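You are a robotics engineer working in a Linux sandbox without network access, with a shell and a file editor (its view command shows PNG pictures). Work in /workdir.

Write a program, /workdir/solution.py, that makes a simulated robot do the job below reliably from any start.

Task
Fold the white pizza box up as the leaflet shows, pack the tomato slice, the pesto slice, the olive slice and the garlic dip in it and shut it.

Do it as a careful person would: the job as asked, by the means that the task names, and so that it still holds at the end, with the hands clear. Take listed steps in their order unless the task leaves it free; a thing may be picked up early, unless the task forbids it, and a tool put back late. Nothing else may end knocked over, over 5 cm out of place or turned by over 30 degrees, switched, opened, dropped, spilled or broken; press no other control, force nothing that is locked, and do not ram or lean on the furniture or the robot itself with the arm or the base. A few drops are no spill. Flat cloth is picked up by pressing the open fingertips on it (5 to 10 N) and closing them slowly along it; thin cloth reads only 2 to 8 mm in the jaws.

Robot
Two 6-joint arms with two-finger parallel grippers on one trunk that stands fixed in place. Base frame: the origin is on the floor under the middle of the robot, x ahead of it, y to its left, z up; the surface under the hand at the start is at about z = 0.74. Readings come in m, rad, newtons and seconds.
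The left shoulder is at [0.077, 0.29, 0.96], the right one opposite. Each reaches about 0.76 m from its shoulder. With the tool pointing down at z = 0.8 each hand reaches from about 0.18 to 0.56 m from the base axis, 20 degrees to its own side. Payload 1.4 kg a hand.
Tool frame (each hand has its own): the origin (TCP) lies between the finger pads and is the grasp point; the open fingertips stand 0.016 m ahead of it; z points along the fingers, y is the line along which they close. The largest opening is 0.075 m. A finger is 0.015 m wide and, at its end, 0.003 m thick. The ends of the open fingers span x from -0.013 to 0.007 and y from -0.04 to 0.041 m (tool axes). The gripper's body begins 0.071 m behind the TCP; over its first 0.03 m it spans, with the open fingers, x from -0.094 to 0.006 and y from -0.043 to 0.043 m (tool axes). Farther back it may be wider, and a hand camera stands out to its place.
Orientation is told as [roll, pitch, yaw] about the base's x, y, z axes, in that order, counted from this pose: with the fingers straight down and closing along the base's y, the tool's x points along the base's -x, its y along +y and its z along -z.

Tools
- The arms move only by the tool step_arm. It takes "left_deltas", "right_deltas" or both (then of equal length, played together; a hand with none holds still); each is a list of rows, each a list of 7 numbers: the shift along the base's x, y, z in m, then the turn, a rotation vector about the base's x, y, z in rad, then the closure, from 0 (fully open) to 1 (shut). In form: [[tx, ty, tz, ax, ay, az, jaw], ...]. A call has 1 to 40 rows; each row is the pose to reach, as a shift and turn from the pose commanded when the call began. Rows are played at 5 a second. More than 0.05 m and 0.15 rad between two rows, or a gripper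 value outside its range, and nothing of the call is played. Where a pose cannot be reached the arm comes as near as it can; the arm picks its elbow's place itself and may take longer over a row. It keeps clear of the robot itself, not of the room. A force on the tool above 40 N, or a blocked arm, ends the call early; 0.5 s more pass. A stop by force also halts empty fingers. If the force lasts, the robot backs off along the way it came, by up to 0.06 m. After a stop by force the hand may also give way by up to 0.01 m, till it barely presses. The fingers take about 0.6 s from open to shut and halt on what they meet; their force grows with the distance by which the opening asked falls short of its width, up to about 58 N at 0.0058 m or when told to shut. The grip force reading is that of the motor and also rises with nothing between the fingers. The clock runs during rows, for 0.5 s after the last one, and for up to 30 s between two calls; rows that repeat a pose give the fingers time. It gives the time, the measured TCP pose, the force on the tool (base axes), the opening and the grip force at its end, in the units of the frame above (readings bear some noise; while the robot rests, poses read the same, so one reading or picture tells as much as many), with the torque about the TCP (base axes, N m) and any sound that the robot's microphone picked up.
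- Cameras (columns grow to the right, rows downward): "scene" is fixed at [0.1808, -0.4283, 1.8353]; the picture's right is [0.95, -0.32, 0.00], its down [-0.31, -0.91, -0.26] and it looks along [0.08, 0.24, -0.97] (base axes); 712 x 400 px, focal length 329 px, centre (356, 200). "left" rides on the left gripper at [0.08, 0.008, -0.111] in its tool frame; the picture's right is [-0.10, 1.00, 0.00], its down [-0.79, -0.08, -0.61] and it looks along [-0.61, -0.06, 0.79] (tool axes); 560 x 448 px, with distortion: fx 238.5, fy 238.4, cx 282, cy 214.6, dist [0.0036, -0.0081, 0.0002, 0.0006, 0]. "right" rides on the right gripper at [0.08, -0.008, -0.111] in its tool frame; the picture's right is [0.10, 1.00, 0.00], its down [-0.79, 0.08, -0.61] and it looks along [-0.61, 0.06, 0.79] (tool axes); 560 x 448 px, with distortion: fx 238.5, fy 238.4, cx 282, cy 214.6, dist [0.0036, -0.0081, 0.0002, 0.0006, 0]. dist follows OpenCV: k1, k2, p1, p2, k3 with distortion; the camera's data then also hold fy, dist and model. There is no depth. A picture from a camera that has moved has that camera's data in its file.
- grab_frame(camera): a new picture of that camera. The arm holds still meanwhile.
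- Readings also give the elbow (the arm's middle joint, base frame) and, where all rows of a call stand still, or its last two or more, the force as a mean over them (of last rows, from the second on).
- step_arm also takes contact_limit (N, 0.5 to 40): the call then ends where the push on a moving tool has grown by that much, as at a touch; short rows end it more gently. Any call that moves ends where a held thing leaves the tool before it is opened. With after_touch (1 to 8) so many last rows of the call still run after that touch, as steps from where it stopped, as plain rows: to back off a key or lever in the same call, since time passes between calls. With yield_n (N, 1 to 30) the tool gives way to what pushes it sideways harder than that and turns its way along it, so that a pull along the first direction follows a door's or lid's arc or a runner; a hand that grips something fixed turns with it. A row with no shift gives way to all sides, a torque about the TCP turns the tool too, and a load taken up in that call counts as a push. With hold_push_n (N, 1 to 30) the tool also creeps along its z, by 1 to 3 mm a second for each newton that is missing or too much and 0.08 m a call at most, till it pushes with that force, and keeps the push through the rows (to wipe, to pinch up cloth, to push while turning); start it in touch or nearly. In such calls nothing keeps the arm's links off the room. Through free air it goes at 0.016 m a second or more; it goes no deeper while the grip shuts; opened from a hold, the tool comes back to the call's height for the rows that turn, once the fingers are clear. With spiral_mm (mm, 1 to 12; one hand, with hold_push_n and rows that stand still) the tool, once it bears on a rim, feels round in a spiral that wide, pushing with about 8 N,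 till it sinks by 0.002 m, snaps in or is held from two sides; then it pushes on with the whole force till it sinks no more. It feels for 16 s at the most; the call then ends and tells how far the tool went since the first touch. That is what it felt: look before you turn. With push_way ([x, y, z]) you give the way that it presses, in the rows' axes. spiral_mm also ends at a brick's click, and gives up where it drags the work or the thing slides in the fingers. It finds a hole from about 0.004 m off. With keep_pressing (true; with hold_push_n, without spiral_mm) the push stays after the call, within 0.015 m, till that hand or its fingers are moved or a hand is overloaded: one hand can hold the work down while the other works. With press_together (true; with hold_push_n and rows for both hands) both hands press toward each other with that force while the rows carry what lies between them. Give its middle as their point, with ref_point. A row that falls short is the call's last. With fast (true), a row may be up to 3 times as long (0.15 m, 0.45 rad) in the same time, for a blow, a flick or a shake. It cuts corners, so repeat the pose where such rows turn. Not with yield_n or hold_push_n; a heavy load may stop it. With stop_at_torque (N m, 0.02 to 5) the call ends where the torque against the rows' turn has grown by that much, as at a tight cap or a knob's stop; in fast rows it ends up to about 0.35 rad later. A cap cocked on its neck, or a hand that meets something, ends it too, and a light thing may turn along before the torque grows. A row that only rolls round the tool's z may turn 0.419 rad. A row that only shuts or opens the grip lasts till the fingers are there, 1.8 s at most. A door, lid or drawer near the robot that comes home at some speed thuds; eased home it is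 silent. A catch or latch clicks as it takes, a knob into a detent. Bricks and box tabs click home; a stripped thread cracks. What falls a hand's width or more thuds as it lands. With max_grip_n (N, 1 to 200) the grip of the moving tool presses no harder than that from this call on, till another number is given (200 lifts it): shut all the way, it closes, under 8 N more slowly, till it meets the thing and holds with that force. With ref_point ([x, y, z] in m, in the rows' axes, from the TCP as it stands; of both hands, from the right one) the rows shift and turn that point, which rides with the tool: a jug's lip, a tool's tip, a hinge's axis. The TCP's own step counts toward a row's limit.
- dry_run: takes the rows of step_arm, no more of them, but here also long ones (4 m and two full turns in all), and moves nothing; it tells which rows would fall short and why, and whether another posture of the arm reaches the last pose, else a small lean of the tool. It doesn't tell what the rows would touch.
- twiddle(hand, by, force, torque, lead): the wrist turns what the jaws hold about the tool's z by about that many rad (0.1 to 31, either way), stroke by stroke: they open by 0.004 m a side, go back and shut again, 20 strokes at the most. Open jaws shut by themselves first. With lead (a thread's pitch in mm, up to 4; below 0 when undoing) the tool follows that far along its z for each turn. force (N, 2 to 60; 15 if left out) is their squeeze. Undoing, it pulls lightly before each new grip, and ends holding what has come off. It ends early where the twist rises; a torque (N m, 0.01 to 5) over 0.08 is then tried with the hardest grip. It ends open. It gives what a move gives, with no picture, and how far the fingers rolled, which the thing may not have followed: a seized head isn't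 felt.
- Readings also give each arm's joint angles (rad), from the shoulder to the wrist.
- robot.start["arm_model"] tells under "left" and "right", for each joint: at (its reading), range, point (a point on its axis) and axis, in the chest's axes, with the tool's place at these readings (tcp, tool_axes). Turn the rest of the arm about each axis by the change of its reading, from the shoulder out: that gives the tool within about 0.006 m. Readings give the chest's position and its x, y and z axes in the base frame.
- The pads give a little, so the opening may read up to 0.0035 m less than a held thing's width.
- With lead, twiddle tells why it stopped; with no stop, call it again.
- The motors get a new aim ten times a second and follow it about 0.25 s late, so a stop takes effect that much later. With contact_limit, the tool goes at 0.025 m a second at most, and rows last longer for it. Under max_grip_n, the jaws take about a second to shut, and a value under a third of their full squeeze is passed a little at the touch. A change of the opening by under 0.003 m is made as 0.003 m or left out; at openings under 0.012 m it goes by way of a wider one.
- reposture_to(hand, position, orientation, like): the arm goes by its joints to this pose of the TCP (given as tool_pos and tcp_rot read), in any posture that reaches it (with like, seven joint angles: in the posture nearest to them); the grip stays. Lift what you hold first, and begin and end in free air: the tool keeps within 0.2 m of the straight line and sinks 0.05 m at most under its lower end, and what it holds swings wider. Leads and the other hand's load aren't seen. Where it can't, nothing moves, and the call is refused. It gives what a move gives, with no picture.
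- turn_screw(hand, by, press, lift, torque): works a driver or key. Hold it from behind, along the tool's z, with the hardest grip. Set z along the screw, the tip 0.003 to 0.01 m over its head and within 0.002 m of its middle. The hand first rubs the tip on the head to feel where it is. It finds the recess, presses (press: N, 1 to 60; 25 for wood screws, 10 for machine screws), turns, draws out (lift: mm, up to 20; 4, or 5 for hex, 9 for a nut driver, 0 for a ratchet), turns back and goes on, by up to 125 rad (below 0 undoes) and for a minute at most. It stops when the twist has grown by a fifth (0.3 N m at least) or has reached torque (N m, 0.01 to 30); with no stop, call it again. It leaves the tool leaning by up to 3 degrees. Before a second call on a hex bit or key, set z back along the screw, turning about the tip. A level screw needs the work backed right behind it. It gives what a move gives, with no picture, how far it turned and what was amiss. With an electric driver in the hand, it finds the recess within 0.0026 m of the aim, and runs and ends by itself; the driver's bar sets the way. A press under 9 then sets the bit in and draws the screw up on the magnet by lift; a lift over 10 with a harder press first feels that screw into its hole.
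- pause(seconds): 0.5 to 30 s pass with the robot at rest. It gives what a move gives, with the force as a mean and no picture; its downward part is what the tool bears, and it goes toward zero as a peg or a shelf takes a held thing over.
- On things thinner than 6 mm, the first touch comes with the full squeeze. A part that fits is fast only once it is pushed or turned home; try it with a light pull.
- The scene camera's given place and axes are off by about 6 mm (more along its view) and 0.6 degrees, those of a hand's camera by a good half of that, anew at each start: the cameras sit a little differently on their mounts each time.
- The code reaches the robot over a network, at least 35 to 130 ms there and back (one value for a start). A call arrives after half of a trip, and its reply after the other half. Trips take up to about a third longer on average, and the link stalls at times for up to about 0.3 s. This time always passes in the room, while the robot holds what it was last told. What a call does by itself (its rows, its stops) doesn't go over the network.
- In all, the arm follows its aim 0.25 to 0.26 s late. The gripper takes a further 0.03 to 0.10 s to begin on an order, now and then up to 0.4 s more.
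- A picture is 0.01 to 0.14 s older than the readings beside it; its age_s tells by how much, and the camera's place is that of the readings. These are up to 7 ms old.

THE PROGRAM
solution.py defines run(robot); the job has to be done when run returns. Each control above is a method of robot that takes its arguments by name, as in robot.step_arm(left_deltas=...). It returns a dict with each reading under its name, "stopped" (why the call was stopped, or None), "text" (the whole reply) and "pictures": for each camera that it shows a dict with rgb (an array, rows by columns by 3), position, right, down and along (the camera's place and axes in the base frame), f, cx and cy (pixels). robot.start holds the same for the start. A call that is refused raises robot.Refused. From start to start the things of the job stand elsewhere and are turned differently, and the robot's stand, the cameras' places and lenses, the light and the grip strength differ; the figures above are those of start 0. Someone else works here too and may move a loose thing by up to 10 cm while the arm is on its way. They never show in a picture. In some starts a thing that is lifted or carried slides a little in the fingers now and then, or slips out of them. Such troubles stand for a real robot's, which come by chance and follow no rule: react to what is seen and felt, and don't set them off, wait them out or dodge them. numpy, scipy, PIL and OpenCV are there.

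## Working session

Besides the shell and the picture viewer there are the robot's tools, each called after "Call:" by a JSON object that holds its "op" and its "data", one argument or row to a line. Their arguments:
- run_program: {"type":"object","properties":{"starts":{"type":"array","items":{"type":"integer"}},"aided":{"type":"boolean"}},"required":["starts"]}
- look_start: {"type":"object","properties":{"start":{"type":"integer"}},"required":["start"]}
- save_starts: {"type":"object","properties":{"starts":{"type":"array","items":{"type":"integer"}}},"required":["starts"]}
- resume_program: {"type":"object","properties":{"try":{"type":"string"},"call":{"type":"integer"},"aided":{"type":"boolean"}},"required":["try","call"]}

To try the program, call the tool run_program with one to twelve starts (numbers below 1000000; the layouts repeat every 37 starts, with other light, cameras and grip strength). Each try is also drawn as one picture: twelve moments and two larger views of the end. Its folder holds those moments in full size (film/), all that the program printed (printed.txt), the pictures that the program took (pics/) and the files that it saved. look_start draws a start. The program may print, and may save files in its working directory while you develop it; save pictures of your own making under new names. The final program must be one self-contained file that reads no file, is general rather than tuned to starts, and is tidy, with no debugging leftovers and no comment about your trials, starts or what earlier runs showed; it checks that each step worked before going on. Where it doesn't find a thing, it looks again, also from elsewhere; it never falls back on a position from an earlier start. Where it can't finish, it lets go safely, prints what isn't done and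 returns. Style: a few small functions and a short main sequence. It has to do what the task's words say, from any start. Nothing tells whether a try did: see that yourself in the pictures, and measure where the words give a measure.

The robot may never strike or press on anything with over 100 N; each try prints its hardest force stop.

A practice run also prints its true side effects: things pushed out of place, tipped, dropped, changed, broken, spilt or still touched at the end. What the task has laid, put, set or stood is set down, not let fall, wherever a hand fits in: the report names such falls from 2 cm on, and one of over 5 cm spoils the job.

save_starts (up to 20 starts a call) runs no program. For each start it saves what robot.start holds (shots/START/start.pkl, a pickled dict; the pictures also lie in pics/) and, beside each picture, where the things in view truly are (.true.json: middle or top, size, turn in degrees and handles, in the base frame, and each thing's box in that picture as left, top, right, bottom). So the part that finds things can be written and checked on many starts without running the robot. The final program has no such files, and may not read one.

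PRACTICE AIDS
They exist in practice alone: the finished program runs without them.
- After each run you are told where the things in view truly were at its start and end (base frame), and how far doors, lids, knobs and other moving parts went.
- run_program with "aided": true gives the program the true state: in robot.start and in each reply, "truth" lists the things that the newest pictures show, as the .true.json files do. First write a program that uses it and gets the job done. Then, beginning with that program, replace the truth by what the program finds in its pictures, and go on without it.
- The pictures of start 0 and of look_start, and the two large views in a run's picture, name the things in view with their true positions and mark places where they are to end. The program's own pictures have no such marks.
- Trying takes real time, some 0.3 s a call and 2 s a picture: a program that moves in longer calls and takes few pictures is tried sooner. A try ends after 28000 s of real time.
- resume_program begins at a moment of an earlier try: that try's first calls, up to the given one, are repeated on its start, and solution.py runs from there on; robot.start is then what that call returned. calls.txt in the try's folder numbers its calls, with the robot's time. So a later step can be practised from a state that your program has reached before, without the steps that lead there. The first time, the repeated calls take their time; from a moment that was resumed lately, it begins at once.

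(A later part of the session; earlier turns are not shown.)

```bash
cd /workdir; cat src/h_food.py src/d_find.py; cat x3.py x2.py lg.sh smoke.py
```

```text
# ---------------------------------------------------------------- the food

# The hand leans toward its camera by tilt and to its right by roll, and grips `along` ahead of the food's middle.
Grip = namedtuple("Grip", "tilt along roll")
ANY_GRIP = [Grip(tilt, along, roll) for roll in (0, 8, -8) for along in (0, -15, 15) for tilt in (15, 0, 30, 42, -15)]
PLACES = [(0, -69, 0, 0), (55.5, -28, 0, 14), (-55.5, -28, 0, -14), (0, 19.5, -24, 0)]      # in the box: X, Y, along, roll
ROW = np.array([(310, 252, -78), (389, 252, -78), (468, 252, -78), (547, 252, -78)])
ASIDE = 182                                                                                  # food beyond this y is out of the way


def food_points(name, place):
    """Points all over the top of a piece of food."""
    corners = outline(name)
    rim = np.vstack(np.linspace(corners, np.roll(corners, -1, 0), 1 if name == DIP else 15, endpoint=False))
    flat = np.vstack([rim * share for share in (1, 0.7, 0.4, 0.1)]) @ turn(Z, place[2])[:2, :2].T + place[:2]
    return np.c_[flat, np.full(len(flat), TABLE + 22)]


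def food_room(job, name, points):
    """Least distance of points from the pieces of food other than this one."""
    others = [food_points(*food) for food in job.foods.items() if food[0] != name]
    return cdist(np.maximum(points, (-1e4, -1e4, TABLE + 22)), np.vstack([*others, np.zeros(3)])).min()


def spot_food(job, picture, name, middle, reach, level=0):
    """Score above the least that is believed, and place of a piece of food in a picture."""
    score, place = find_food(name, job.sight.prepare("left", picture), *job.sight.camera("left", picture, job.sight.state),
                             middle, reach, level)
    return score - 0.58, place


def overhead(job, x, y):
    """A picture from the left hand, as steeply from above this place as the arm allows."""
    return job.snap("left", max(job.views("left", np.array([x, y, TABLE])), key=lambda aim: aim.point[2] - 30 * abs(aim.rot[1, 0])))


def survey(job, names):
    """Looks over the table from one place after another, till it has seen these pieces of food."""
    best = dict.fromkeys(names, 0)
    spots = [(430, 260), (430, 40), (580, 170), (280, 130), (300, 380), (500, 400), (300, -80), (540, -100)]
    for spot in [job.foods[name][:2] for name in names if name in job.foods] + spots + list(np.add(spots, 35)):
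        picture = overhead(job, *spot)
        job.sight.new_slack(1.2)
        for name in names:
            score, place = spot_food(job, picture, name, spot, 250)
            if score > best[name]:
                best[name], job.foods[name] = score, place
        if min(best.values()) > 0:
            return
    raise Failed(f"the {min(best, key=best.get)} is not to be seen")


def still_there(job, name, aim, within):
    """Looks at a piece of food from close by; False if it has to be planned for anew."""
    picture, old = job.snap("left", aim), job.foods[name]
    job.sight.new_slack(1.2)
    score, new = spot_food(job, picture, name, old, 110)
    job.foods[name] = new
    note(None, f'{name[:3]} {score:.2f} moved {(new - old)[:2]} err {(new - job.robot.food(name))[:2]}', end=' ')
    if score < 0:
        survey(job, [name])
    return score >= 0 and np.hypot(*(new - old)[:2]) < within and (name == DIP or abs(sin(new[2] - old[2])) < 0.15)


def hand_on(spot, grip, height=0.0, gap=0.0):
    """The hand round food that lies at spot (x, y, the hand's heading), or height above it."""
    frame, rise = turn(Z, spot[2]), 4.5 + 6 * abs(sin(grip.tilt)) + 33 * abs(sin(grip.roll))
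    return Aim([*spot[:2], TABLE + rise + height] + frame @ X * (grip.along + 2 * sin(grip.tilt)),
               frame @ turn(X, grip.roll) @ turn(Y, -grip.tilt) @ DOWN, gap)


def carry_path(job, spot, goal, grip):
    """Aims that carry food level from spot to goal, no higher than the other food and the box's walls ask."""
    spots = np.linspace(spot, goal, 9)
    high = 72 if job.sight.angle("front wall") > 45 else 35
    return [hand_on(stop, grip, np.interp(np.hypot(*(stop - job.place)[:2]), (200, 250), (high, 35))) for stop in spots]


def grasps(job, name, grips):
    """The spots and grips at which the left hand can take a piece of food."""
    x, y, yaw = job.foods[name]
    headings = range(-150, 121, 30) if name == DIP else [(yaw + turned + 200) % 360 - 200 for turned in (90, -90)]
    for grip in grips:
        for heading in sorted(headings, key=lambda heading: abs(heading + 60)):
            aims = [hand_on((x, y, heading), grip, height, gap) for height, gap in ((0, 68), (60, OPEN))]
            if job.arms["left"].margin(aims) > 0.06 and job.room(aims) > 8 and food_room(job, name, hand_at(aims[0])) > 3:
                yield (x, y, heading), grip


def plan_carry(job, name, grips, goals):
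    """The first spot, grip and goal with which the left hand can carry a piece of food, or None."""
    return next(((spot, grip, np.array(goal, float)) for spot, grip in grasps(job, name, grips) for goal in goals
                 if job.arms["left"].margin(carry_path(job, spot, goal, grip) + [hand_on(goal, grip)]) > 0.04), None)


def fetch(job, name, spot, grip, goal):
    """Takes a piece of food and brings it over goal; False if it has moved or is not held any more."""
    arm = job.arms["left"]
    for height, within in ((60, 15), (HEIGHT[name] + 5, 7)):
        if not still_there(job, name, hand_on(spot, grip, height, OPEN), within):
            return False
        x, y, yaw = job.foods[name]
        spot = x, y, spot[2] + (name != DIP) * ((yaw - spot[2]) % 180 - 90)
    arm.move([hand_on(spot, grip, HEIGHT[name] + 3, 68), hand_on(spot, grip, 0, 68)], speed=60, wait=0.2)
    arm.move([hand_on(spot, grip)], wait=2.4, grip=3.5)
    note(None, f'{tuple(grip)} gap {arm.gap:.0f}/{arm.reply["left_grip_force"]:.0f}')
    if 34 < arm.gap < 55 and arm.move(carry_path(job, spot, goal, grip), speed=150, wait=0.2) and arm.gap > 34:
        return True
    point, rot = arm.where()
    arm.move([Aim(point, rot, 68)] * 3 + [Aim(np.r_[point[:2], max(point[2], TABLE + 70)], rot, 68)], speed=120)
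    survey(job, [name])
    return False


def set_down(job, name, goal, grip, level=0):
    arm = job.arms["left"]
    arm.move([hand_on(goal, grip, level + height) for height in (60 if level else 30, 12)], speed=90)
    arm.move([hand_on(goal, grip, level)], speed=40, wait=0.2)
    arm.move([hand_on(goal, grip, level, 58)] * 4 + [hand_on(goal, grip, level + 25, 58)], speed=50)
    arm.move([carry_path(job, goal, goal, grip)[0]._replace(gap=58)], speed=120)
    job.foods[name] = np.add(goal, (0, 0, 90))


def slide_path(job, name, pull, rot, level=0):
    """Aims that draw a piece of food along by pull, under a light press of the fingertips."""
    spot = np.r_[job.foods[name][:2], TABLE + level + HEIGHT[name]] + 8 * unit(pull)
    return [Aim(spot + share * pull + height * Z, rot, 12, (4, 0, TIP), push * (0.3 * share * unit(pull) - Z)) for share, height, push in
            ((0, 55, 0), (0, 10, 0), (0, 0, 0), (0, 0, 3), (0, 0, 3), (1, 0, 3), (1, 0, 3), (1, 2, 0), (1, 55, 0))]


def draw_in(job, name):
    """Slides a piece of food that no grip reaches toward the middle of the table."""
    middle = np.r_[job.foods[name][:2], TABLE]
    pulls = [turn(Z, swing) @ unit((400, 200, TABLE) - middle) * length for length in (70, 40) for swing in (0, 35, -35, 70, -70)]
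    pull = max(pulls, key=lambda pull: min(food_room(job, name, food_points(name, job.foods[name]) + pull), 25))
    leans = [turn(Z, way) @ X * lean for lean in (10, 22, 34, 44) for way in range(0, 360, 30)]
    ways = [(hand, slide_path(job, name, pull, facing(bearing(hand, middle) + swing, lean)))
            for hand in HANDS for lean in leans for swing in (0, 60, -60)]
    hand, path = max(ways, key=lambda way: min(job.arms[way[0]].margin(way[1][::2]), job.room(way[1][2:6:3]) / 100, 0.08))
    job.rest(other(hand))
    job.travel(hand, path[0])
    job.arms[hand].move(path[1:], speed=50)
    note(job, f'slid {pull} {job.robot.food(name) - job.foods[name]}', hand=hand)
    job.rest("right")
    survey(job, [name])


def park(job, names):
    """One step toward getting these pieces into the row beside the work, where they are easy to take."""
    if not any(any(grasps(job, name, ANY_GRIP)) for name in names):
        return draw_in(job, names[0])
    untidy = [name for name, place in job.foods.items() if place[1] > ASIDE and cdist([place[:2]], ROW[:, :2]).min() > 9]
    anywhere = [(x, y, heading) for y in (250, 290, 330) for heading in (-80, 0) for x in range(300, 560, 20)]
    for pieces, places in ((names, ROW), (untidy, ROW), (names, anywhere), (untidy, anywhere[::-1])):
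        for name in pieces:
            goals = [goal for goal in places if food_room(job, name, food_points(name, np.add(goal, (0, 0, 90)))) > 20]
            plan = plan_carry(job, name, ANY_GRIP, goals)
            if plan:
                return fetch(job, name, *plan) and set_down(job, name, plan[2], plan[1])
    draw_in(job, (untidy + names)[0])


def clear_table(job):
    survey(job, FOODS)
    for _ in range(16):
        stray = [name for name in FOODS if food_points(name, job.foods[name])[:, 1].min() < ASIDE]
        if not stray:
            return job.rest("left")
        park(job, sorted(stray, key=lambda name: -job.foods[name][1]))
    raise Failed("the food is still in the way")


def lies_in_place(job, name, x, y):
    """Looks whether a piece of food lies in the box, and slides it onto its place there if it is off."""
    for _ in range(3):
        picture = overhead(job, *job.at(x, y)[:2])
        job.sight.fit("left", [picture])
        score, job.foods[name] = spot_food(job, picture, name, job.at(x, y), 45, CARD)
        if score < -0.05:
            job.foods[name] = job.at(x, y)
            survey(job, [name])
        pull = np.r_[job.at(x, y)[:2] - job.foods[name][:2], 0]
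        note(None, f'  in box {score:.2f} pull {(pull @ turn(Z, job.yaw))[:2]} true {job.robot.food(name, True)}')
        if np.hypot(*(job.foods[name] - job.place)[:2]) > 110:
            return False
        if abs(pull @ job.way(1, 0)) < 4.5 and abs(pull @ job.way(0, 1)) < 7:
            break
        path = slide_path(job, name, pull, facing(job.yaw - 90, job.way(-x / 4, 28)), CARD)
        job.travel("left", path[0])
        job.arms["left"].move(path[1:], speed=30)
    return True


def pack(job, name, x, y, along, roll):
    """Sets a piece of food down at its place in the box."""
    def goal():
        return np.r_[job.at(x - roll / 8, y)[:2], job.yaw - 90]

    job.rest("right")
    for _ in range(8):
        plan = plan_carry(job, name, [Grip(tilt, along, 0) for tilt in (30, 25, 34)], [goal()])
        if not plan:
            park(job, [name])
        elif fetch(job, name, *plan):
            spot, grip, over = plan
            job.sight.load = food_points(name, over + (0, 0, 90)) + 68 * Z
            try:
                job.approach("left", hand_on(over, grip, 72))
            except Failed:
                job.arms["left"].move(carry_path(job, over, spot, grip), speed=150)
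                set_down(job, name, spot, grip)
                raise
            finally:
                job.sight.load = None
            set_down(job, name, goal(), grip._replace(roll=roll), CARD)
            if lies_in_place(job, name, x, y):
                return
    raise Failed(f"the {name} is not packed")


def top_view(shot, eye, axes, corner, size, cell, height=TABLE):
    """A picture laid onto a level plane (rows along x, columns along y), and where it has something to show."""
    grid = np.stack([*np.mgrid[:size[0], :size[1]] * cell + np.reshape(corner, (2, 1, 1)), np.full(size, height)], -1)
    pixels = project(shot, eye, axes, grid).astype(np.float32)
    shown = (cv2.remap(shot["clear"], pixels, None, cv2.INTER_NEAREST) > 0) & ((grid - eye) @ axes[:, 2] > 40)
    return cv2.remap(shot["smooth"], pixels, None, cv2.INTER_LINEAR), shown


def stencil(shapes, yaw, half, cell):
    """Flat shapes turned by yaw, drawn about the middle of a square top view."""
    mask = np.zeros((2 * half + 1, 2 * half + 1), np.uint8)
    for corners in shapes:
        cells = (corners @ turn(Z, yaw)[:2, :2].T / cell + half)[:, ::-1]
        cv2.fillPoly(mask, [np.int32(np.round(cells * 16))], 1, shift=4)
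    return mask.astype(np.float32)


def find_blank(shot, eye, axes):
    """How well the flat blank is matched in a picture (up to 2), and its place."""
    corner, cell = np.array([0, -900]), 6
    view, inside = top_view(shot, eye, axes, corner, (160, 260), cell)
    warm = (view[..., 0] - view[..., 2]) / (view[..., 0] + 20)
    card = inside & (warm < 0.22) & (view[..., 2] > 0.55 * np.percentile(view[..., 2][inside], 97))
    look = np.float32(card) - (inside & (warm > 0.28))
    best = (-1, None)
    for yaw in range(-60, 61, 3):
        shape = cv2.dilate(stencil([p.corners for p in PANELS.values()], yaw, 72, cell), None)
        rim = cv2.dilate(shape, None, iterations=4) - shape
        shape = cv2.erode(shape, None)
        score = cv2.filter2D(look, -1, shape / shape.sum() - rim / rim.sum(), borderType=cv2.BORDER_CONSTANT)
        spot = np.unravel_index(score.argmax(), score.shape)
        best = max(best, (score[spot], (*(corner + np.multiply(spot, cell)), yaw)), key=lambda found: found[0])
    return best


DIP = "garlic dip"
SLICES = {"tomato slice": (23, 60), "pesto slice": (-95, -38), "olive slice": (-36, -10)}     # hues, from the wood's
FOODS = [*SLICES, DIP]
HEIGHT = dict(zip(FOODS, (18, 18, 18, 22)))
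CELL = 1.5                                                                                   # of the top views of food


def outline(name, grown=0):
    """Corners of a piece of food; a slice lies along its own y axis."""
    if name == DIP:
        return (25.5 + grown) * np.c_[cos(np.arange(0, 360, 15)), sin(np.arange(0, 360, 15))]
    return np.array(whole([(25 + grown, 57.5 + grown), (25 + grown, -57.5 - grown)]))


def colours(rgb):
    """Hue (0 is yellow, 90 red) and saturation."""
    red, green, blue = np.moveaxis(np.log(rgb + 4), -1, 0)
    return np.degrees(np.arctan2(red - green, green - blue)), np.hypot(red - green, green - blue)


def ramp(values, middle, width):
    return np.clip((values - middle) / width + 0.5, 0, 1)


def best_match(scores, yaws):
    """Score, place in the top view and yaw at which scores(yaw) is highest."""
    found = []
    for yaw in yaws:
        score = scores(yaw)
        i, j = np.add(np.unravel_index(score[1:-1, 1:-1].argmax(), np.subtract(score.shape, 2)), 1)
        found.append((score[i, j], (i + peak(*score[i - 1:i + 2, j])) * CELL, (j + peak(*score[i, j - 1:j + 2])) * CELL, yaw))
    return max(found)


def band_mean(look, inside, outside, yaw):
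    """The mean of a top view over the band between two outlines, set at each of its places."""
    weights = cv2.GaussianBlur(np.subtract(*(stencil([shape], yaw, 55, CELL) for shape in (outside, inside))), (0, 0), 1)
    return cv2.filter2D(np.float32(look), -1, weights / weights.sum(), borderType=cv2.BORDER_CONSTANT)


def match_dip(view, shown):
    """Finds the dip by the print on its lid: a green ring, a green word and a red one."""
    red, green, _ = np.moveaxis(np.log(view + 4), -1, 0)
    look = np.pad(np.dstack([red - green, green / 3]), ((16, 16), (16, 16), (0, 0)))
    grid = np.mgrid[-16:17, -16:17] * CELL
    white = band_mean((colours(view)[1] < 0.35) & shown, outline(DIP, -25), outline(DIP, -2), 0)

    def scores(yaw):
        u, v = np.tensordot(turn(Z, yaw)[:2, :2], grid, 1)
        greens = np.exp(-(np.hypot(u, v) - 21.7) ** 2 / 4) + ramp(-abs(u), -16, 3) * ramp(-abs(v + 5), -3, 4)
        reds = 1.3 * ramp(-abs(u), -9.5, 3) * ramp(-abs(v - 6.5), -4, 4)
        lid = np.float32(np.dstack([reds - 0.4 * greens, -(reds + 0.7 * greens) / 3]))
        match = cv2.matchTemplate(look, lid, cv2.TM_CCOEFF_NORMED, mask=np.float32(np.hypot(u, v) < 23.5))
        return np.nan_to_num(match, posinf=0) * (abs(match) < 1) * ramp(white, 0.55, 0.3)
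    return best_match(scores, range(0, 360, 15))


def match_slice(name, view, shown, wood, eye):
    """Finds a slice by the hue of its sauce; the eye's place is counted from the top view's corner."""
    hue, rich = colours(view)
    look = ramp(hue - wood, SLICES[name][0], 8) * (1 - ramp(hue - wood, SLICES[name][1], 8))
    look = np.float32(look * ramp(rich, 0.25, 0.12) * ramp(view.max(2), 50, 20) * shown)
    if name == "olive slice":
        rim, sink = -1, HEIGHT[name] / eye[2]            # its sides may look like its top
    else:
        rim, sink = -2.5, 0                              # the sauce has a crust round it, and cheese on it
        look = cv2.morphologyEx(look, cv2.MORPH_CLOSE, np.uint8(stencil([outline(DIP, -15)], 0, 8, CELL)))

    def scores(yaw, below=0, sink=0):
        around = [cv2.convexHull(np.float32([*top, *(top + (below - top) * sink)]))[:, 0]
                  for top in (outline(name, rim + 1), outline(name, rim + 9))]
        return band_mean(look, outline(name, rim - 12), outline(name, rim), yaw) - band_mean(look, *around, yaw)

    _, x, y, yaw = best_match(scores, range(0, 180, 6))
    below = (eye[:2] - (x, y)) @ turn(Z, yaw)[:2, :2]
    return best_match(lambda yaw: scores(yaw, below, sink), yaw + np.arange(-5, 6))


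def find_food(name, shot, eye, axes, middle, reach, level=0):
    """How well (up to 1) a piece of food is matched within reach of middle, and its place (x, y, yaw)."""
    corner = np.subtract(middle[:2], reach + 70)
    view, shown = top_view(shot, eye, axes, corner, (int(2 * (reach + 70) / CELL),) * 2, CELL, TABLE + level + HEIGHT[name])
    hues, richness = colours(shot["smooth"][::4, ::4])
    wood = np.median(np.r_[hues[(richness > 0.3) & (abs(hues - 35) < 11)], 35])
    score, x, y, yaw = match_dip(view, shown) if name == DIP else match_slice(name, view, shown, wood, eye - (*corner, TABLE + level))
    return score, np.r_[corner + (x, y), yaw]
_press = press_tabs
def press_tabs(job):
    if job.robot.pick(4) == 0 and not hasattr(job, 'forced'):
        job.forced = 1; print('FORCED', end=' '); return job.let_go('left')
    _press(job)
import glob
def begin(robot, tag):
    for f in sorted(glob.glob('/workdir/runs/%s.pkl' % tag)):
        c = pickle.load(open(f, 'rb'))
        last = max((a[2] for a in c['arms'].values()), key=lambda r: r['time'])
        if abs(last['time'] - robot.start['time']) < 3 and np.allclose(last['right_tool_pos'], robot.start['right_tool_pos'], atol=0.004):
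            return load(robot, f[len('/workdir/runs/'):-4])
def tab(job, text):
    s = job.robot; w, t, i = [s.angle(n) for n in ROLL]; arm = job.arms['left']
    y = 96.5 + 53 * cos(w) + 7 * cos(w + t) + 54 * cos(w + t + i); z = 1.5 + 53 * sin(w) + 7 * sin(w + t) + 54 * sin(w + t + i)
    print('%s: %.0f %.0f Y%.1f z%.1f g%.1f/%.0f F%d,%d,%d' % (text, w, t, y, z, arm.gap, arm.reply['left_grip_force'], *np.round(arm.force)))
def run(robot):
    job = begin(robot, '067_start*/ck_fold_front_earnear'); arm = job.arms['left']
    bring_box(job); job.rest("left"); leave = hold(job, "right", -40, press=24); roll_over(job); tab(job, 'rolled')
    def heel(push, gap, height=0):
        aims = [Aim(job.at(55, 92.5, 58 + height), facing(job.yaw, job.way(lean, 0)), gap, HEEL, -push * Z) for lean in range(26, 18, -1)]
        return max(aims, key=lambda aim: min(arm.margin([aim._replace(push=-29 * Z), aim._replace(push=0 * Z)]), 0.03))
    def step(push, gap, grip=None, wait=1.0, height=0):
        if arm.clicks < 2:
            arm.move([heel(push, gap, height)], speed=40, wait=wait, grip=grip); tab(job, 'P%d g%d G%s' % (push, gap, grip))
    for i in range(10):
        arm.move([heel(0, 0, 4), heel(0, 0, 12)], speed=20, wait=0.6, grip=58); tab(job, 'lift')
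        if arm.gap < 10.5: break
        arm.move([heel(0, arm.gap + 5, 12), heel(0, arm.gap + 5, 12), heel(0, arm.gap + 5, 3)], speed=60, wait=0.2); tab(job, 'open')
    step(8, 0, 25); step(28, 0, 25); step(28, 0, 10); step(28, 0, 4); step(31, 0, 4)
    print('=' * 2600)
#!/bin/bash
# compact log: lg.sh RUN [from-tag]
for d in $(eval ls -d /workdir/runs/$1); do echo "### ${d##*/}"; grep -v '^=====' $d/printed.txt | python3 -c "
import sys,re
t=sys.stdin.read(); tag='$2'
if tag and tag in t: t=t[t.index(tag):]
out=[];cur=''
for l in t.split('\n'):
    m=re.match(r'(?:\{.*?\} )*(far side|near side|wall top|flap|far wing|near wing) -?\d+ \(.*?gap \S+ (.*?)top \d+ is (\S+) (.*?)-> (\S+) \| (\S+)',l)
    if m: cur+=' %s%s/%s%s'%('!' if m[2] else '',m[3],m[6],'(%s)'%m[5] if m[6]=='nan' or abs(float(m[5])-float(m[6]))>5 else ''); continue
    if l.startswith('=='): p=l.split(); print('%s @%s%s'%(p[1][-12:],p[3],cur)); cur=''; continue
    l=re.sub(r' box-?\d+,-?\d+,-?\d+','',l); l=re.sub(r' +',' ',l)
    cur+=' ¦ '+l[:230]
print(cur)
"; done
import runpy,pickle
class Stop(BaseException): pass
class R:
    Refused=KeyError; start=pickle.load(open('/workdir/shots/0/start.pkl','rb'))
    def pause(s,**k): raise Stop
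try: runpy.run_path('/workdir/solution.py')['run'](R())
except Stop: print('smoke ok')
```

```bash
cd /workdir; cat src/c_see.py; cat t18.py
```

```text
# ---------------------------------------------------------------- seeing

PLACE, ANGLES, SLACK = slice(0, 3), slice(3, 18), slice(18, 24)
MOUNT = {"scene": slice(24, 30), "left": slice(30, 36), "right": slice(36, 42)}
FAULT = {"left": slice(42, 54), "right": slice(54, 66)}
REACHES = (30, 20, 12, 8, 5, 3)                              # pixels within which an edge is sought, round by round
FINGER = np.array([(-51.7, 39.5, -39.6), (-9.8, 37.7, 9.6), (3.5, 38.9, 16.3), (3.5, 41.9, 16.8), (3.5, 46.4, -10.4),
                   (3.5, 64.5, -52.8)])                     # outline of an open finger, tool frame


def told_pose(picture):
    axes = np.array([picture["right"], picture["down"], picture["along"]]).T
    return np.multiply(picture["position"], 1000), Rotation.from_matrix(axes).as_matrix()


def project(picture, eye, axes, points):
    local = (points - eye) @ axes
    flat = local[..., :2] / np.maximum(local[..., 2:], 1)
    k1, k2 = picture.get("dist", (0, 0))[:2]
    r2 = np.minimum((flat ** 2).sum(-1, keepdims=True), 3)
    return flat * (1 + k1 * r2 + k2 * r2 ** 2) * picture["f"] + (picture["cx"] - 0.5, picture["cy"] - 0.5)


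def peak(before, top, after):
    """Offset of a parabola's vertex from the middle of three samples."""
    return np.clip(0.5 * (before - after) / (before - 2 * top + after - 1e-6), -1, 1)


def slopes(function, state, indices):
    base, steps = function(state), np.eye(len(state))[indices] * 1e-4
    table = np.zeros((len(base), len(state)))
    table[:, indices] = np.transpose([function(state + step) - base for step in steps]) / 1e-4
    return table


def find_edges(image, pixels, normals, reach):
    """How far along each normal white card gives way to something brown or dark, and whether it does."""
    steps = np.arange(-reach - 3.5, reach + 3.6, 0.5)
    line = pixels[:, None] + normals[:, None] * steps[:, None]
    red, blue = (map_coordinates(image[..., c], [line[..., 1], line[..., 0]], order=1, mode="nearest") for c in (0, 2))
    warm = (red - blue) / (red + 20)
    fall = blue[:, 4:-8] - blue[:, 8:-4]
    ends = (np.maximum(warm[:, 12:], warm[:, 9:-3]) - warm[:, :-12] > 0.11) | (blue[:, 9:-3] < 0.72 * blue[:, :-12])
    ends &= warm[:, 1:-11] < 0.3
    strength = np.minimum(fall / (blue[:, 2:-10] + 30), 0.3) * ends * (1 - 0.4 * abs(steps[6:-6]) / reach)
    rows, best = np.arange(len(line)), strength.argmax(1)
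    found = strength[rows, best] > 0.08
    for _ in range(4):
        best = np.clip(best, 1, fall.shape[1] - 2)
        around = [fall[rows, best + k] for k in (-1, 0, 1)]
        offset = steps[6 + best] + 0.5 * peak(*around)
        best = best + np.argmax(around, 0) - 1
    return offset, found


class Sight:
    """Keeps track of the box's place and creases, and of the faults of arms and cameras (a Kalman filter)."""

    def __init__(self, robot):
        self.robot = robot
        self.state, spread = np.zeros(66), np.zeros(66)
        spread[PLACE], spread[ANGLES], spread[MOUNT["scene"]] = (40, 40, 5), 0.2, [8] * 3 + [0.012] * 3
        self.mount, self.lens = {}, {}
        self.load = None             # points on the food that the left hand holds
        for hand in HANDS:
            spread[MOUNT[hand]] = [3.5] * 3 + [0.006] * 3
            spread[FAULT[hand]] = [0.015] * 3 + [0.03] * 3 + [0.01] * 3 + [1.5] * 3
            self.state[FAULT[hand]][7] = -0.02
        self.cover = np.diag(spread ** 2)

    def angle(self, name):
        return self.state[ANGLES][NAMES.index(name)]

    def expect(self, name, angle, spread):
        """A crease was worked on: it should now stand near this angle."""
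        index = ANGLES.start + NAMES.index(name)
        self.state[index], self.cover[index], self.cover[:, index] = angle, 0, 0
        self.cover[index, index] = spread ** 2

    def loosen(self, shift, twist):
        self.cover[PLACE, PLACE] += np.diag([shift, shift, twist]) ** 2

    def camera(self, name, picture, state):
        """True place and axes of the camera that took a picture."""
        eye, axes = told_pose(picture)
        error, slack = state[MOUNT[name]], state[SLACK]
        if name == "scene":
            return eye + error[:3], spin(error[3:]) @ axes
        offset, facing = self.mount[name]
        rot = axes @ facing.T
        pos, rot = true_pose(name, joints(name, eye - rot @ offset, rot)[0], state[FAULT[name]])
        return pos + rot @ (offset + error[:3]) + slack[:3], spin(slack[3:]) @ rot @ spin(error[3:]) @ facing

    def correct(self, state, table, misses, weights):
        """The state and covariance that agree best with the belief and with these measurements."""
        gain = np.linalg.solve(np.eye(66) + self.cover @ (table.T * weights) @ table, self.cover)
        return self.state + gain @ (table.T * weights) @ (misses + table @ (state - self.state)), (gain + gain.T) / 2

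    def learn_mount(self, hand, picture):
        """Finds how the hand's camera sits, from where the open fingertips show."""
        offset, facing = self.mount[hand]
        light = picture["rgb"].max(2).astype(np.float32)

        def outlines(state):
            error = state[MOUNT[hand]]
            return np.array([project(picture, offset + error[:3], spin(error[3:]) @ facing, FINGER * (1, s, 1))
                             for s in (1, -1)])

        misses = []
        for outline in outlines(self.state):
            x, y = np.round(outline[2]).astype(int) - (16, 8)
            shape = cv2.fillPoly(np.ones((256, 256), np.float32), [np.int32((outline - (x, y) + 0.5) * 8)], 0)
            window = light[y - 25:y + 57, x - 25:x + 57]
            match = cv2.matchTemplate(np.minimum(window, 0.5 * (np.median(window) + window.min())),
                                      cv2.resize(shape, (32, 32), interpolation=cv2.INTER_AREA), cv2.TM_CCOEFF_NORMED)
            v, u = np.add(np.unravel_index(match[1:-1, 1:-1].argmax(), (49, 49)), 1)
            if match[v, u] < 0.8:
                return
            misses += [u - 25 + peak(*match[v, u - 1:u + 2]), v - 25 + peak(*match[v - 1:v + 2, u])]
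        table = slopes(lambda state: outlines(state)[:, 2].ravel(), self.state, np.r_[MOUNT[hand]])
        self.state[:], self.cover = self.correct(self.state, table, np.array(misses), np.full(4, 1.0))

    def clear_view(self, name, picture):
        """Mask of the picture without its border and without the open gripper."""
        clear = np.zeros(picture["rgb"].shape[:2], np.uint8)
        clear[4:-4, 4:-4] = 1
        if name in HANDS:
            offset, facing = self.mount[name]
            finger = np.vstack([FINGER, (-94, 45, -54), (5, 45, -71), (5, 64, -63)])
            body = np.array([(x, y, z) for x in (-94, 8) for y in (-47, 47) for z in (-69, -120)])
            for part in (finger, finger * (1, -1, 1), body):
                pixels = project(picture, offset + self.state[MOUNT[name]][:3], facing, part)
                hull = cv2.convexHull(np.int32(np.clip(pixels, -2000, 2000)))
                cv2.polylines(cv2.fillConvexPoly(clear, hull, 0), [hull], True, 0, 9)
        return clear

    def prepare(self, name, picture):
        return dict(picture, clear=self.clear_view(name, picture),
                    smooth=cv2.GaussianBlur(picture["rgb"].astype(np.float32), (0, 0), 0.7))

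    def edges(self, shot, eye, axes, state):
        """The card's edges that should show: their numbers, places, pixels, and outward normals in the picture."""
        origins, frames = panel_frames(state[PLACE], state[ANGLES])
        frame = frames[EDGE_PANEL]
        points = origins[EDGE_PANEL] + np.einsum("nij,nj->ni", frame, EDGE_POINT)
        out, face, sight = np.einsum("nij,nj->ni", frame, EDGE_OUT), frame[:, :, 2], unit(eye - points)
        facing, partner = np.sum(sight * face, 1), np.sum(sight * frames[EDGE_PARTNER, :, 2], 1)
        points = points + face * np.sign(facing)[:, None] * CARD / 2
        pixels = project(shot, eye, axes, points)
        normals = unit(project(shot, eye, axes, points + np.cross(face, out)) - pixels)[:, ::-1] * (1, -1)
        normals *= np.sign(np.sum(normals * (project(shot, eye, axes, points + out) - pixels), 1))[:, None]
        shown = ((map_coordinates(shot["clear"], pixels.T[::-1], order=0) > 0) & ((points - eye) @ axes[:, 2] > 40)
                 & (abs(facing) > 0.15) & ((EDGE_PARTNER < 0) | (facing * partner < 0)))
        shown[shown] = ~hidden((points - 2 * out)[shown], eye, origins, frames)
        return np.flatnonzero(shown), points[shown], pixels[shown], normals[shown], origins, frames

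    def settle(self, name, shot, state, reaches, ignored=()):
        """Draws the model's edges onto those in the picture."""
        def pose(guess):
            place, axes = self.camera(name, shot, guess)
            return np.r_[place, between(first, axes)]

        first = self.camera(name, shot, state)[1]
        camera_slopes = slopes(pose, state, np.r_[SLACK, MOUNT[name], FAULT.get(name, slice(0, 0))])
        for reach in reaches:
            eye, axes = self.camera(name, shot, state)
            numbers, points, pixels, normals, origins, frames = self.edges(shot, eye, axes, state)
            misses, found = find_edges(shot["smooth"], pixels, normals, reach)
            carried = CARRIES[EDGE_PANEL[numbers]]
            found &= ~carried[:, list(ignored)].any(1)
            pull = np.stack([np.sum((project(shot, eye, axes, points + 0.1 * e) - pixels) * normals, 1) * 10
                             for e in (X, Y, Z)], 1)
            table = -np.c_[pull, np.cross(points - eye, pull)] @ camera_slopes
            table[:, PLACE] = np.c_[pull[:, :2], np.radians(np.cross(points - origins[0], pull)[:, 2])]
            for i, panel in list(enumerate(PANELS.values()))[1:]:
                moment = np.cross(points - origins[i] - frames[i] @ [*panel.hinge, 0], pull)
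                table[:, ANGLES.start + i] = np.radians(moment @ frames[i] @ np.cross([*panel.out, 0], Z)) * carried[:, i]
            start = state
            for scale in np.maximum(reach / np.array([2, 3, 5, 7]), 0.6):
                left = misses - table @ (state - start)
                state, cover = self.correct(state, table, left, found / (1 + (left / scale) ** 2) ** 1.5 / (2.5 * scale) ** 2)
        return state, cover, found & (abs(left) < 1.2)

    def agreement(self, name, shot, state):
        """How many of the model's edge points the picture bears out."""
        _, _, pixels, normals, _, _ = self.edges(shot, *self.camera(name, shot, state), state)
        misses, found = find_edges(shot["smooth"], pixels, normals, 4)
        return np.sum(found * np.exp(-misses ** 2 / 8) - 0.2)

    def search(self, name, shots, states, indices):
        """The values of these angles that the pictures bear out best, also far from what was expected."""
        expected, spread = self.state[indices], np.diag(self.cover)[indices] ** 0.5

        def merit(angles):
            states[:, indices] = angles
            surprise = np.minimum(((angles - expected) / spread) ** 2, 9).sum()
            return sum(self.agreement(name, *pair) for pair in zip(shots, states)) - surprise

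        def climbed(angles):
            for index in np.tile(indices, min(len(indices), 2)):
                angles = max((np.where(indices == index, angle, angles) for angle in np.arange(-10, 121, 2.5)), key=merit)
            return angles
        return max(map(climbed, (expected, 0 * expected)[:len(indices)]), key=merit, default=expected)

    def refine(self, name, shots, slack):
        """Updates the belief from pictures of one camera; tells of each edge point in view whether it was met."""
        unsure, met = np.flatnonzero(np.diag(self.cover)[ANGLES] > 4 ** 2), []
        self.new_slack(slack)
        states = np.array([self.settle(name, shot, self.state, REACHES, unsure)[0] for shot in shots])
        indices = ANGLES.start + unsure
        self.state[indices] = states[:, indices] = self.search(name, shots, states, indices)
        for shot, state in zip(shots, states):
            self.new_slack(slack)
            self.state[:], self.cover, found = self.settle(name, shot, state, (5, 3, 2))
            met += list(found)
        return np.array(met + [False])

    def seek(self, name, shots, slack):
        """Tries places all round the box's old one, and takes that which the pictures bear out best."""
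        old, unsure = self.state[:2].copy(), np.flatnonzero(np.diag(self.cover)[ANGLES] > 4 ** 2)
        self.loosen(15, 4)
        self.new_slack(slack)

        def settled(shift):
            self.state[:2] = old + shift
            state = self.settle(name, shots[0], self.state, REACHES, unsure)[0]
            return sum(self.agreement(name, shot, state) for shot in shots), *state[PLACE]
        self.state[PLACE] = max(settled(shift) for shift in np.mgrid[-100:101:25, -100:101:25].reshape(2, -1).T
                                if np.hypot(*shift) < 115)[1:]

    def fit(self, name, pictures, slack=1.2):
        """Updates the belief, also where the box has been moved; False if the pictures do not show it."""
        shots = [self.prepare(name, picture) for picture in pictures]
        if self.load is not None:
            hull = cv2.convexHull(np.int32(project(shots[0], *self.camera(name, shots[0], self.state), self.load)))
            cv2.polylines(cv2.fillConvexPoly(shots[0]["clear"], hull, 0), [hull], True, 0, 60)
        before = self.state.copy(), self.cover.copy()
        met = self.refine(name, shots, slack)
        if met.mean() < 0.38:
            unmoved = (self.state.copy(), self.cover) if met.mean() > 0.25 else before
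            self.state[:], self.cover = before[0], before[1].copy()
            self.seek(name, shots, slack)
            moved = self.refine(name, shots, slack)
            note(None, f'   seek {name} {met.sum()}/{len(met)} -> {moved.sum()}/{len(moved)} {self.state[PLACE] - before[0][PLACE]}')
            if moved.mean() > 0.38 and moved.sum() > max(1.4 * met.sum(), 45):
                return True
            self.state[:], self.cover = unmoved
        self.met = met  # dev
        return met.mean() > 0.25

    def new_slack(self, slack):
        self.state[SLACK], self.cover[SLACK], self.cover[:, SLACK] = 0, 0, 0
        self.cover[SLACK, SLACK] = np.diag([slack] * 3 + [0.005] * 3) ** 2

    def telling(self, lens, eye, axes, names):
        """For each named crease and some wrong angles of it: how many edge points a picture would show elsewhere."""
        numbers, points, pixels, normals, origins, frames = self.edges(lens, eye, axes, self.state)
        rays = points + 3 * np.einsum("nij,nj->ni", frames[EDGE_PANEL[numbers]], EDGE_OUT[numbers]) - eye
        worth = 1 - 0.7 * hidden(eye + rays * (TABLE - eye[2]) / rays[:, 2:], eye, origins, frames)
        counts = []
        for name in names:
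            origin, frame = origins[NAMES.index(name)], frames[NAMES.index(name)]
            pivot, axis = origin + frame @ [*PANELS[name].hinge, 0], frame @ np.cross([*PANELS[name].out, 0], Z)
            for off in (-25, -7, 7, 25):
                moved = project(lens, eye, axes, pivot + (points - pivot) @ turn(axis, -off)) - pixels
                counts.append(np.minimum(np.sum(moved * normals, 1) ** 2 / 25, 1) @ (worth * CARRIES[EDGE_PANEL[numbers], NAMES.index(name)]))
        return np.array(counts + [worth @ (abs(normals[:, k]) > 0.7) / 3 for k in (0, 1)])
import t7,t15,sys,time,traceback
from t7 import *
from scipy.spatial.transform import Rotation
np.set_printoptions(precision=0,suppress=True,linewidth=170)
import importlib
src=''.join(open(f).read() for f in sorted(glob.glob('src/[a-w]_*.py')))
import re
src=re.sub(r'(?m)^(\s*)note\(.*$',r'\1pass',src)
G={}; exec(src,G)
c=pickle.load(open('runs/063_start8/ck_packed.pkl','rb'))
rng=np.random.default_rng(int(sys.argv[2]) if len(sys.argv)>2 else 0)
stats={}
def put(k,v):
    d=stats.setdefault(cur[0],{})
    if v<d.get(k,1e9):
        d[k]=v; f=sys._getframe(1); L=f.f_locals; a=L['a']; job=a.job
        why[cur[0],k]='%s<%s:%d box %s tip %s q %s'%(f.f_back.f_code.co_name,f.f_back.f_back.f_code.co_name,f.f_back.f_lineno,job.place,turn(Z,-job.yaw)@(L['aim'].point-job.at(0,0)),np.degrees(L['q']))
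why={}
cur=['']
def setpose(a,q,gap):
    pos,rot,_,_=links(a.hand,q); a.reply={a.hand+'_tool_pos':pos/1000,a.hand+'_tcp_rot':Rotation.from_matrix(rot@DOWN.T).as_euler('xyz'),a.hand+'_finger_gap':gap/1000}
def move(a,aims,speed=220,wait=0,**o):
    job=a.job; b=job.arms[other(a.hand)]; cb,rb=arm_balls(b.hand,joints(b.hand,*read_pose(b.reply,b.hand))[0],b.gap)
    for aim in aims:
        q,m,read=a.order_for(aim); m=min(m,a.margin([aim])); put('m'+a.hand[0],m*100)
        if m<0: raise G['Failed']('reach %s %s %.2f'%(a.hand,aim.point,m))
        poses=a.poses_to(a.ordered,q,220); a.ordered=poses[-1]; a.ordered_gap=aim.gap
        for p in poses[:-1:2]:
            qq,mm=joints(a.hand,*p); put('path'+a.hand[0],mm*100); ca,ra=arm_balls(a.hand,qq,aim.gap); put('apart',(cdist(ca,cb)-ra[:,None]-rb).min())
            pts=p[0]+hand_points(aim.gap)@p[1].T; put('plate',np.maximum(pts[:,0]-180,815-pts[:,2]).min())
        ca,ra=arm_balls(a.hand,read,aim.gap); put('apart',(cdist(ca,cb)-ra[:,None]-rb).min())
        setpose(a,read,45 if aim.gap==0 and ('pack' in cur[0] or 'clear' in cur[0]) and a.hand=='left' else max(aim.gap,2))
    if o.get('grip')==10 and a.hand=='left': a.clicks=2
    return True
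G['Arm'].move=move
def fit(s,name,p,slack=1.2):
    s.cover[3:18,3:18]=np.eye(15); return True
G['Job'].approach=lambda s,h,a:s.travel(h,a); G['Sight'].fit=fit; G['Job'].grab=lambda s,c:None
def spot_food(job,p,name,middle,reach,level=0): return 0.2,np.array(job.foods.get(name,job.true[name]),float)
G['spot_food']=spot_food
_sp=G['slide_path']
def slide_path(job,name,pull,rot,level=0): job.last=name,pull; return _sp(job,name,pull,rot,level)
G['slide_path']=slide_path
_di=G['draw_in']
def draw_in(job,name): _di(job,name); job.foods[name]=job.foods[name]+job.last[1]*.9
G['draw_in']=draw_in
def do(job,step,*d):
    cur[0]='bring'; G['bring_box'](job)
    if step.__name__!='crease' or 'side' not in d[0]: job.sight.state[:3]=G['STATION']+rng.uniform(-1,1,3)*(8,8,3.4)
    cur[0]=step.__name__+''.join(str(x)[:8] for x in d[:1]); step(job,*d)
G['do']=do; G['save']=lambda *a:None; G['calibrate']=lambda job:cur.__setitem__(0,'clear')
if len(sys.argv)>3: G['STATION']=np.array(eval(sys.argv[3]),float)
for s,place,foods in t15.layouts():
    if s not in eval(sys.argv[1]): continue
    job=G['Job'].__new__(G['Job']); job.sight=G['Sight'](None); job.sight.mount,job.sight.lens=c['mount'],c['lens']; job.arms={}; job.foods={}; job.true=foods; job.sight.state[:3]=place
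    for h in HANDS:
        a=job.arms[h]=G['Arm'].__new__(G['Arm']); a.hand,a.fault,a.trim,a.job,a.clicks=h,job.sight.state[FAULT[h]],np.zeros(3),job,0
        job.sight.state[FAULT[h]][:9]+=rng.normal(size=9)*np.r_[[.012]*3,[.025]*3,[.008]*3]
        q=a.order_for(Aim(REST[h],facing(0)))[0]; setpose(a,q,75); a.ordered=links(h,q)[:2]; a.ordered_gap=75
    J=G['Job']; G['Job']=lambda r:job; t0=time.time()
    try: G['run'](None)
    except Exception: print(traceback.format_exc()[-400:])
    G['Job']=J; print(s,cur[0],'%.0fs'%(time.time()-t0),end='; ')
print()
for k,d in stats.items():
    for n,v in d.items():
        if v<dict(apart=34,plate=0).get(n,7): print(k,n,'%.0f'%v,why[k,n])
```

```bash
cd /workdir; for s in 0 10 15 1 2 4 9; do echo "### $s"; grep -E '^(tucked|push|->|.*wing .*top|.*flap .*top|up )' runs/072_start$s/printed.txt | grep -vE '^-> \[' | tail -n 24 | sed -E 's/\([^)]*\) lev//; s/ +/ /g' | cut -c1-170 | tail -n 14; done
```

```text
### 0
-> 86 | 86 85 g73/0 F2,2,-1 box389,-97,2 
{see 357 r 70/87 [-1.6 1.6 1. ] wall top 78+10} flap -0 -1.1 gap 66/68 top 46 is 46 {see 368 r 347/499 [-0.1 1.8 0.9] wall top 78+10} -> 19 | 18 g75/0 F-1,0,0 box388,-95,
{see 370 r 70/93 [-0.1 1.7 0.9] wall top 78+10} flap 19 -0.4 gap 66/68 top 80 is 72 {see 380 r 286/410 [-0.5 1.6 1.1] wall top 78+10} -> 38 | 37 g75/0 F-2,1,0 box387,-87,
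{see 382 r 75/103 [-0.5 1.6 1.1] wall top 78+10} flap 38 -0.7 gap 63/68 top 128 is 131 {see 393 r 255/344 [-2.4 0.9 1.1] wall top 78+10} -> 78 | 77 g75/0 F-1,-1,-1 box387
{see 395 r 82/119 [-2.4 0.9 1.1] wall top 78+10} flap 78 -0.3 gap 49/52 top 133 is 136 {see 406 r 251/344 [-1.5 1.1 1.2] wall top 78+10} -> 82 | 81 g75/0 F-1,0,1 box386,-
far wing 0 0.3 gap 68/68 top 47 is 18 -> 18 | 18 g75/0 F-1,0,0 box385,-82,2 
far wing 18 -0.6 gap 66/68 [! 426 13 (right hand): LEFT] top 80 is 34 -> 34 | 34 g75/0 F-4,-1,0 box376,-80,0 
far wing 34 -0.5 gap 67/68 top 118 is 121 -> 68 | 69 g75/0 F-2,-1,0 box375,-80,0 
far wing 68 -0.6 gap 56/60 top 128 is 133 -> 78 | 79 g75/0 F1,0,0 box374,-80,-1 
far wing 78 -0.7 gap 50/53 top 133 is 138 -> 82 | 82 g75/0 F1,-1,1 box370,-80,-1 
near wing 0 0.5 gap 67/68 top 47 is 46 {see 492 r 256/500 [-1.8 3. 0.5] wall top 78+10} -> 19 | 19 g75/0 F-2,1,0 box392,-91,2 
near wing 19 0.3 gap 69/68 top 82 is 78 -> 42 | 43 g75/0 F-2,0,1 box393,-91,2 
near wing 42 -0.2 gap 63/69 top 128 is 135 {see 517 r 194/228 [-0.3 2.4 1. ] wall top 78+11} -> 79 | 80 g75/0 F-1,1,0 box393,-91,2 
near wing 79 0.2 gap 48/51 top 133 is 138 {see 531 r 295/489 [0.1 3.1 0.3] wall top 78+11} -> 82 | 83 g75/0 F-1,1,0 box396,-91,3 
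### 10
-> 88 | 87 88 g72/0 F-3,0,0 box391,-101,2 
-> 87 | 86 87 g73/0 F-1,0,0 box395,-102,1 
flap -0 -1.7 gap 68/68 top 47 is 49 -> 20 | 20 g73/0 F1,-2,0 box395,-104,1 
flap 20 -1.5 gap 66/68 top 82 is 74 -> 42 | 41 g75/0 F-2,1,-1 box394,-95,1 
flap 42 -1.2 gap 63/68 top 128 is 134 -> 81 | 79 g75/0 F-1,0,0 box394,-94,1 
far wing 0 -1.4 gap 68/68 top 47 is 46 -> 19 | 20 g75/0 F-2,0,0 box393,-94,1 
far wing 19 -1.6 gap 65/68 top 80 is 72 -> 35 | 36 g75/0 F1,0,0 box390,-93,0 
far wing 35 -1.5 gap 64/68 top 128 is 129 -> 75 | 76 g75/0 F1,0,1 box390,-93,0 
far wing 75 -0.7 gap 50/54 top 133 is 139 -> 82 | 83 g75/0 F-3,-2,0 box387,-93,0 
near wing 0 -0.5 gap 68/68 top 47 is 9 -> 8 | 9 g75/0 F-1,0,0 box390,-93,0 
near wing 8 -0.6 gap 65/68 top 65 is 54 -> 27 | 27 g75/0 F0,0,0 box395,-92,0 
near wing 27 -0.9 gap 69/68 top 99 is 102 -> 57 | 57 g75/0 F1,0,1 box396,-92,1 
near wing 57 -0.9 gap 63/67 top 128 is 137 -> 80 | 81 g75/0 F1,0,1 box398,-91,1 
-> 21 -1 | 22 -2 79 g74/0 F0,0,0 box391,-101,1 
### 15
far wing 1 -0.8 gap 68/68 top 48 is 0 -> 0 | 0 g74/0 F-1,0,0 box396,-91,0 
far wing 0 -0.7 gap 68/68 top 48 is 4 -> 4 | 4 g75/0 F-1,2,0 box396,-91,0 
far wing 4 -0.8 gap 69/68 top 65 is 60 -> 31 | 31 g75/0 F0,0,0 box394,-90,0 
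far wing 31 -0.6 gap 63/68 top 98 is 111 -> 63 | 63 g75/0 F-1,0,0 box394,-91,0 
far wing 63 -1.2 gap 58/63 top 128 is 137 -> 80 | 81 g75/0 F0,0,0 box392,-91,-1 
near wing 0 -0.0 gap 67/68 top 46 is 17 {see 445 r 273/486 [-11.4 7.5 1.3] wall top 78+10} -> 15 | 17 g75/0 F-1,1,0 box395,-91,-1 
near wing 15 -0.1 gap 66/68 [! 451 13 (right hand): LEFT] top 77 is 35 -> 35 | 35 g75/0 F-1,1,-1 box399,-89,1 
near wing 35 -0.8 gap 64/68 top 128 is 126 {see 470 r 228/340 [-11.7 6.8 1.1] wall top 78+10} -> 74 | 75 g74/0 F0,0,0 box403,-90,1 
near wing 74 -0.8 gap 50/56 top 133 is 134 -> 78 | 79 g74/0 F-1,0,1 box407,-90,1 
near wing 78 -1.4 gap 49/52 top 138 is 140 -> 83 | 84 g75/0 F-2,1,-2 box409,-90,1 
-> 20 -1 | 21 -2 81 g73/0 F-2,0,1 box399,-95,1 
push 10 | 91 40 80 73 83 g0/0 F0,-10,27 box407,-6,-3 
push 18 | 83 24 80 73 83 g0/0 F0,-2,3 box404,12,-5 
push 5 | 78 23 80 73 83 g0/0 F1,-1,0 box407,34,-3 
### 1
far wing 38 -0.1 gap 63/68 top 128 is 132 -> 75 | 76 g74/0 F1,0,-1 box376,-94,-2 
far wing 75 -0.5 gap 50/55 top 133 is 140 -> 83 | 83 g74/0 F-2,-1,1 box374,-94,-2 
near wing 0 0.2 gap 66/68 top 46 is 5 -> 4 | 5 g75/0 F-2,-1,-1 box372,-94,-2 
near wing 4 0.5 gap 67/68 top 62 is 54 -> 28 | 27 g73/0 F-1,0,-1 box376,-93,-2 
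near wing 28 0.4 gap 66/68 top 96 is 100 -> 57 | 57 g75/0 F-2,-2,0 box376,-93,-2 
near wing 57 -0.2 gap 62/68 top 128 is 132 -> 77 | 78 g75/0 F2,0,1 box377,-93,-2 
near wing 77 -0.4 gap 49/53 top 133 is 134 -> 78 | 79 g75/0 F0,-1,1 box377,-93,-2 
near wing 78 -0.4 gap 48/52 top 138 is 144 -> 90 | 86 g75/0 F0,0,-1 box378,-94,-1 
-> 21 -0 | 22 -2 81 g73/0 F-1,0,-1 box377,-94,-1 
push 4 | nan 92 89 88 88 g0/40 F-2,0,2 box377,-94,-1 
push 10 | nan 92 89 88 88 g0/40 F1,0,7 box377,-94,-1 
push 18 | nan 92 89 88 88 g0/40 F1,0,18 box377,-94,-1 
push 5 | nan 92 89 88 88 g0/40 F0,-2,2 box377,-94,-1 
-> 93 | 90 92 89 88 88 g75/0 F-2,1,1 box377,-94,-1 
### 2
far wing 12 -0.6 gap 69/68 top 75 is 70 -> 37 | 38 g75/0 F-2,-1,-1 box396,-78,2 
far wing 37 -0.2 gap 63/68 top 128 is 130 -> 76 | 76 g75/0 F0,0,0 box393,-78,2 
far wing 76 -0.3 gap 50/54 top 133 is 139 -> 83 | 83 g75/0 F0,0,0 box388,-79,2 
near wing 0 0.1 gap 66/68 top 46 is 16 -> 15 | 16 g75/0 F-1,0,0 box398,-87,2 
near wing 15 -0.2 gap 68/68 top 77 is 71 -> 37 | 38 g75/0 F-1,0,1 box400,-86,3 
near wing 37 -0.2 gap 64/68 top 128 is 128 -> 72 | 73 g75/0 F1,1,1 box403,-86,3 
near wing 72 0.0 gap 52/57 top 133 is 134 -> 78 | 79 g75/0 F2,0,0 box404,-86,3 
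near wing 78 0.2 gap 48/52 top 138 is 142 -> 84 | 85 g75/0 F0,2,0 box405,-86,3 
-> 21 -0 | 22 -2 79 g75/0 F0,0,-1 box404,-87,3 
push 4 | nan 91 89 88 88 g0/43 F-1,-1,2 box404,-87,3 
push 10 | nan 92 89 88 88 g0/42 F3,0,5 box404,-87,3 
push 18 | nan 92 89 88 88 g0/43 F0,-1,13 box404,-87,3 
push 5 | nan 92 88 88 88 g0/43 F0,0,1 box404,-86,3 
-> 93 | 90 92 88 88 88 g75/0 F0,0,0 box404,-86,3 
### 4
far wing 54 -1.1 gap 65/69 top 128 is 132 -> 78 | 78 g75/0 F-3,-1,0 box384,-99,-1 
far wing 78 -0.9 gap 48/52 top 133 is 138 -> 81 | 82 g75/0 F-1,-1,0 box383,-99,-2 
near wing 0 -0.0 gap 66/68 top 46 is 2 -> 1 | 2 g75/0 F2,0,-1 box385,-99,-1 
near wing 1 -0.4 gap 66/68 top 47 is 3 -> 3 | 3 g74/0 F0,0,0 box389,-98,-1 
near wing 3 -0.4 gap 68/68 [! 458 13 (right hand): LEFT] top 62 is 25 -> 25 | 25 g75/0 F-1,1,1 box392,-97,-1 
near wing 25 -0.2 gap 68/68 top 92 is 98 -> 54 | 55 g75/0 F0,0,0 box393,-98,-1 
near wing 54 -0.9 gap 66/69 top 128 is 130 -> 76 | 77 g75/0 F2,0,0 box395,-98,-1 
near wing 76 -1.1 gap 50/54 top 133 is 137 -> 80 | 81 g75/0 F0,0,0 box396,-98,-1 
-> 22 -2 | 22 -2 78 g74/0 F0,0,-1 box395,-98,-1 
push 4 | nan 91 89 88 88 g0/37 F-1,-1,1 box395,-98,-1 
push 10 | nan 92 89 88 88 g0/36 F2,0,9 box395,-98,-1 
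push 18 | nan 92 89 88 88 g0/37 F1,0,17 box395,-98,-1 
push 5 | nan 92 89 88 88 g0/37 F1,0,3 box395,-97,-1 
-> 93 | 91 92 nan 88 88 g75/0 F-1,0,0 box395,-97,-1 
### 9
far wing 60 -0.8 gap 62/66 top 128 is 131 -> 75 | 76 g75/0 F-3,-2,0 box373,-95,0 
far wing 75 -1.0 gap 50/55 top 133 is 137 -> 79 | 80 g75/0 F-2,-1,1 box372,-96,0 
far wing 79 -1.1 gap 47/51 top 138 is 142 -> 84 | 85 g75/0 F-1,0,1 box372,-96,0 
near wing 0 0.1 gap 70/68 top 48 is 8 -> 7 | 8 g75/0 F1,0,-1 box371,-96,0 
near wing 7 -0.1 gap 68/68 top 67 is 66 -> 35 | 36 g75/0 F0,-1,0 box373,-96,0 
near wing 35 -0.5 gap 64/68 top 128 is 136 -> 79 | 80 g74/0 F0,0,1 box374,-95,0 
near wing 79 -0.2 gap 47/51 top 133 is 137 -> 78 | 82 g75/0 F-2,-1,0 box374,-96,1 
near wing 78 -0.5 gap 49/53 top 138 is 144 -> 86 | 86 g75/0 F-1,0,0 box375,-96,1 
-> 20 -0 | 21 -2 81 g75/0 F1,0,0 box375,-96,1 
push 4 | nan 92 89 88 88 g0/45 F-1,-2,0 box375,-96,1 
push 10 | nan 92 88 88 88 g0/45 F1,0,5 box375,-96,1 
push 18 | nan 92 88 88 88 g0/45 F1,0,16 box375,-96,1 
push 5 | nan 92 88 88 88 g0/45 F0,-1,1 box375,-96,1 
-> 93 | 90 92 88 88 88 g75/0 F-2,-1,0 box375,-96,1 
```

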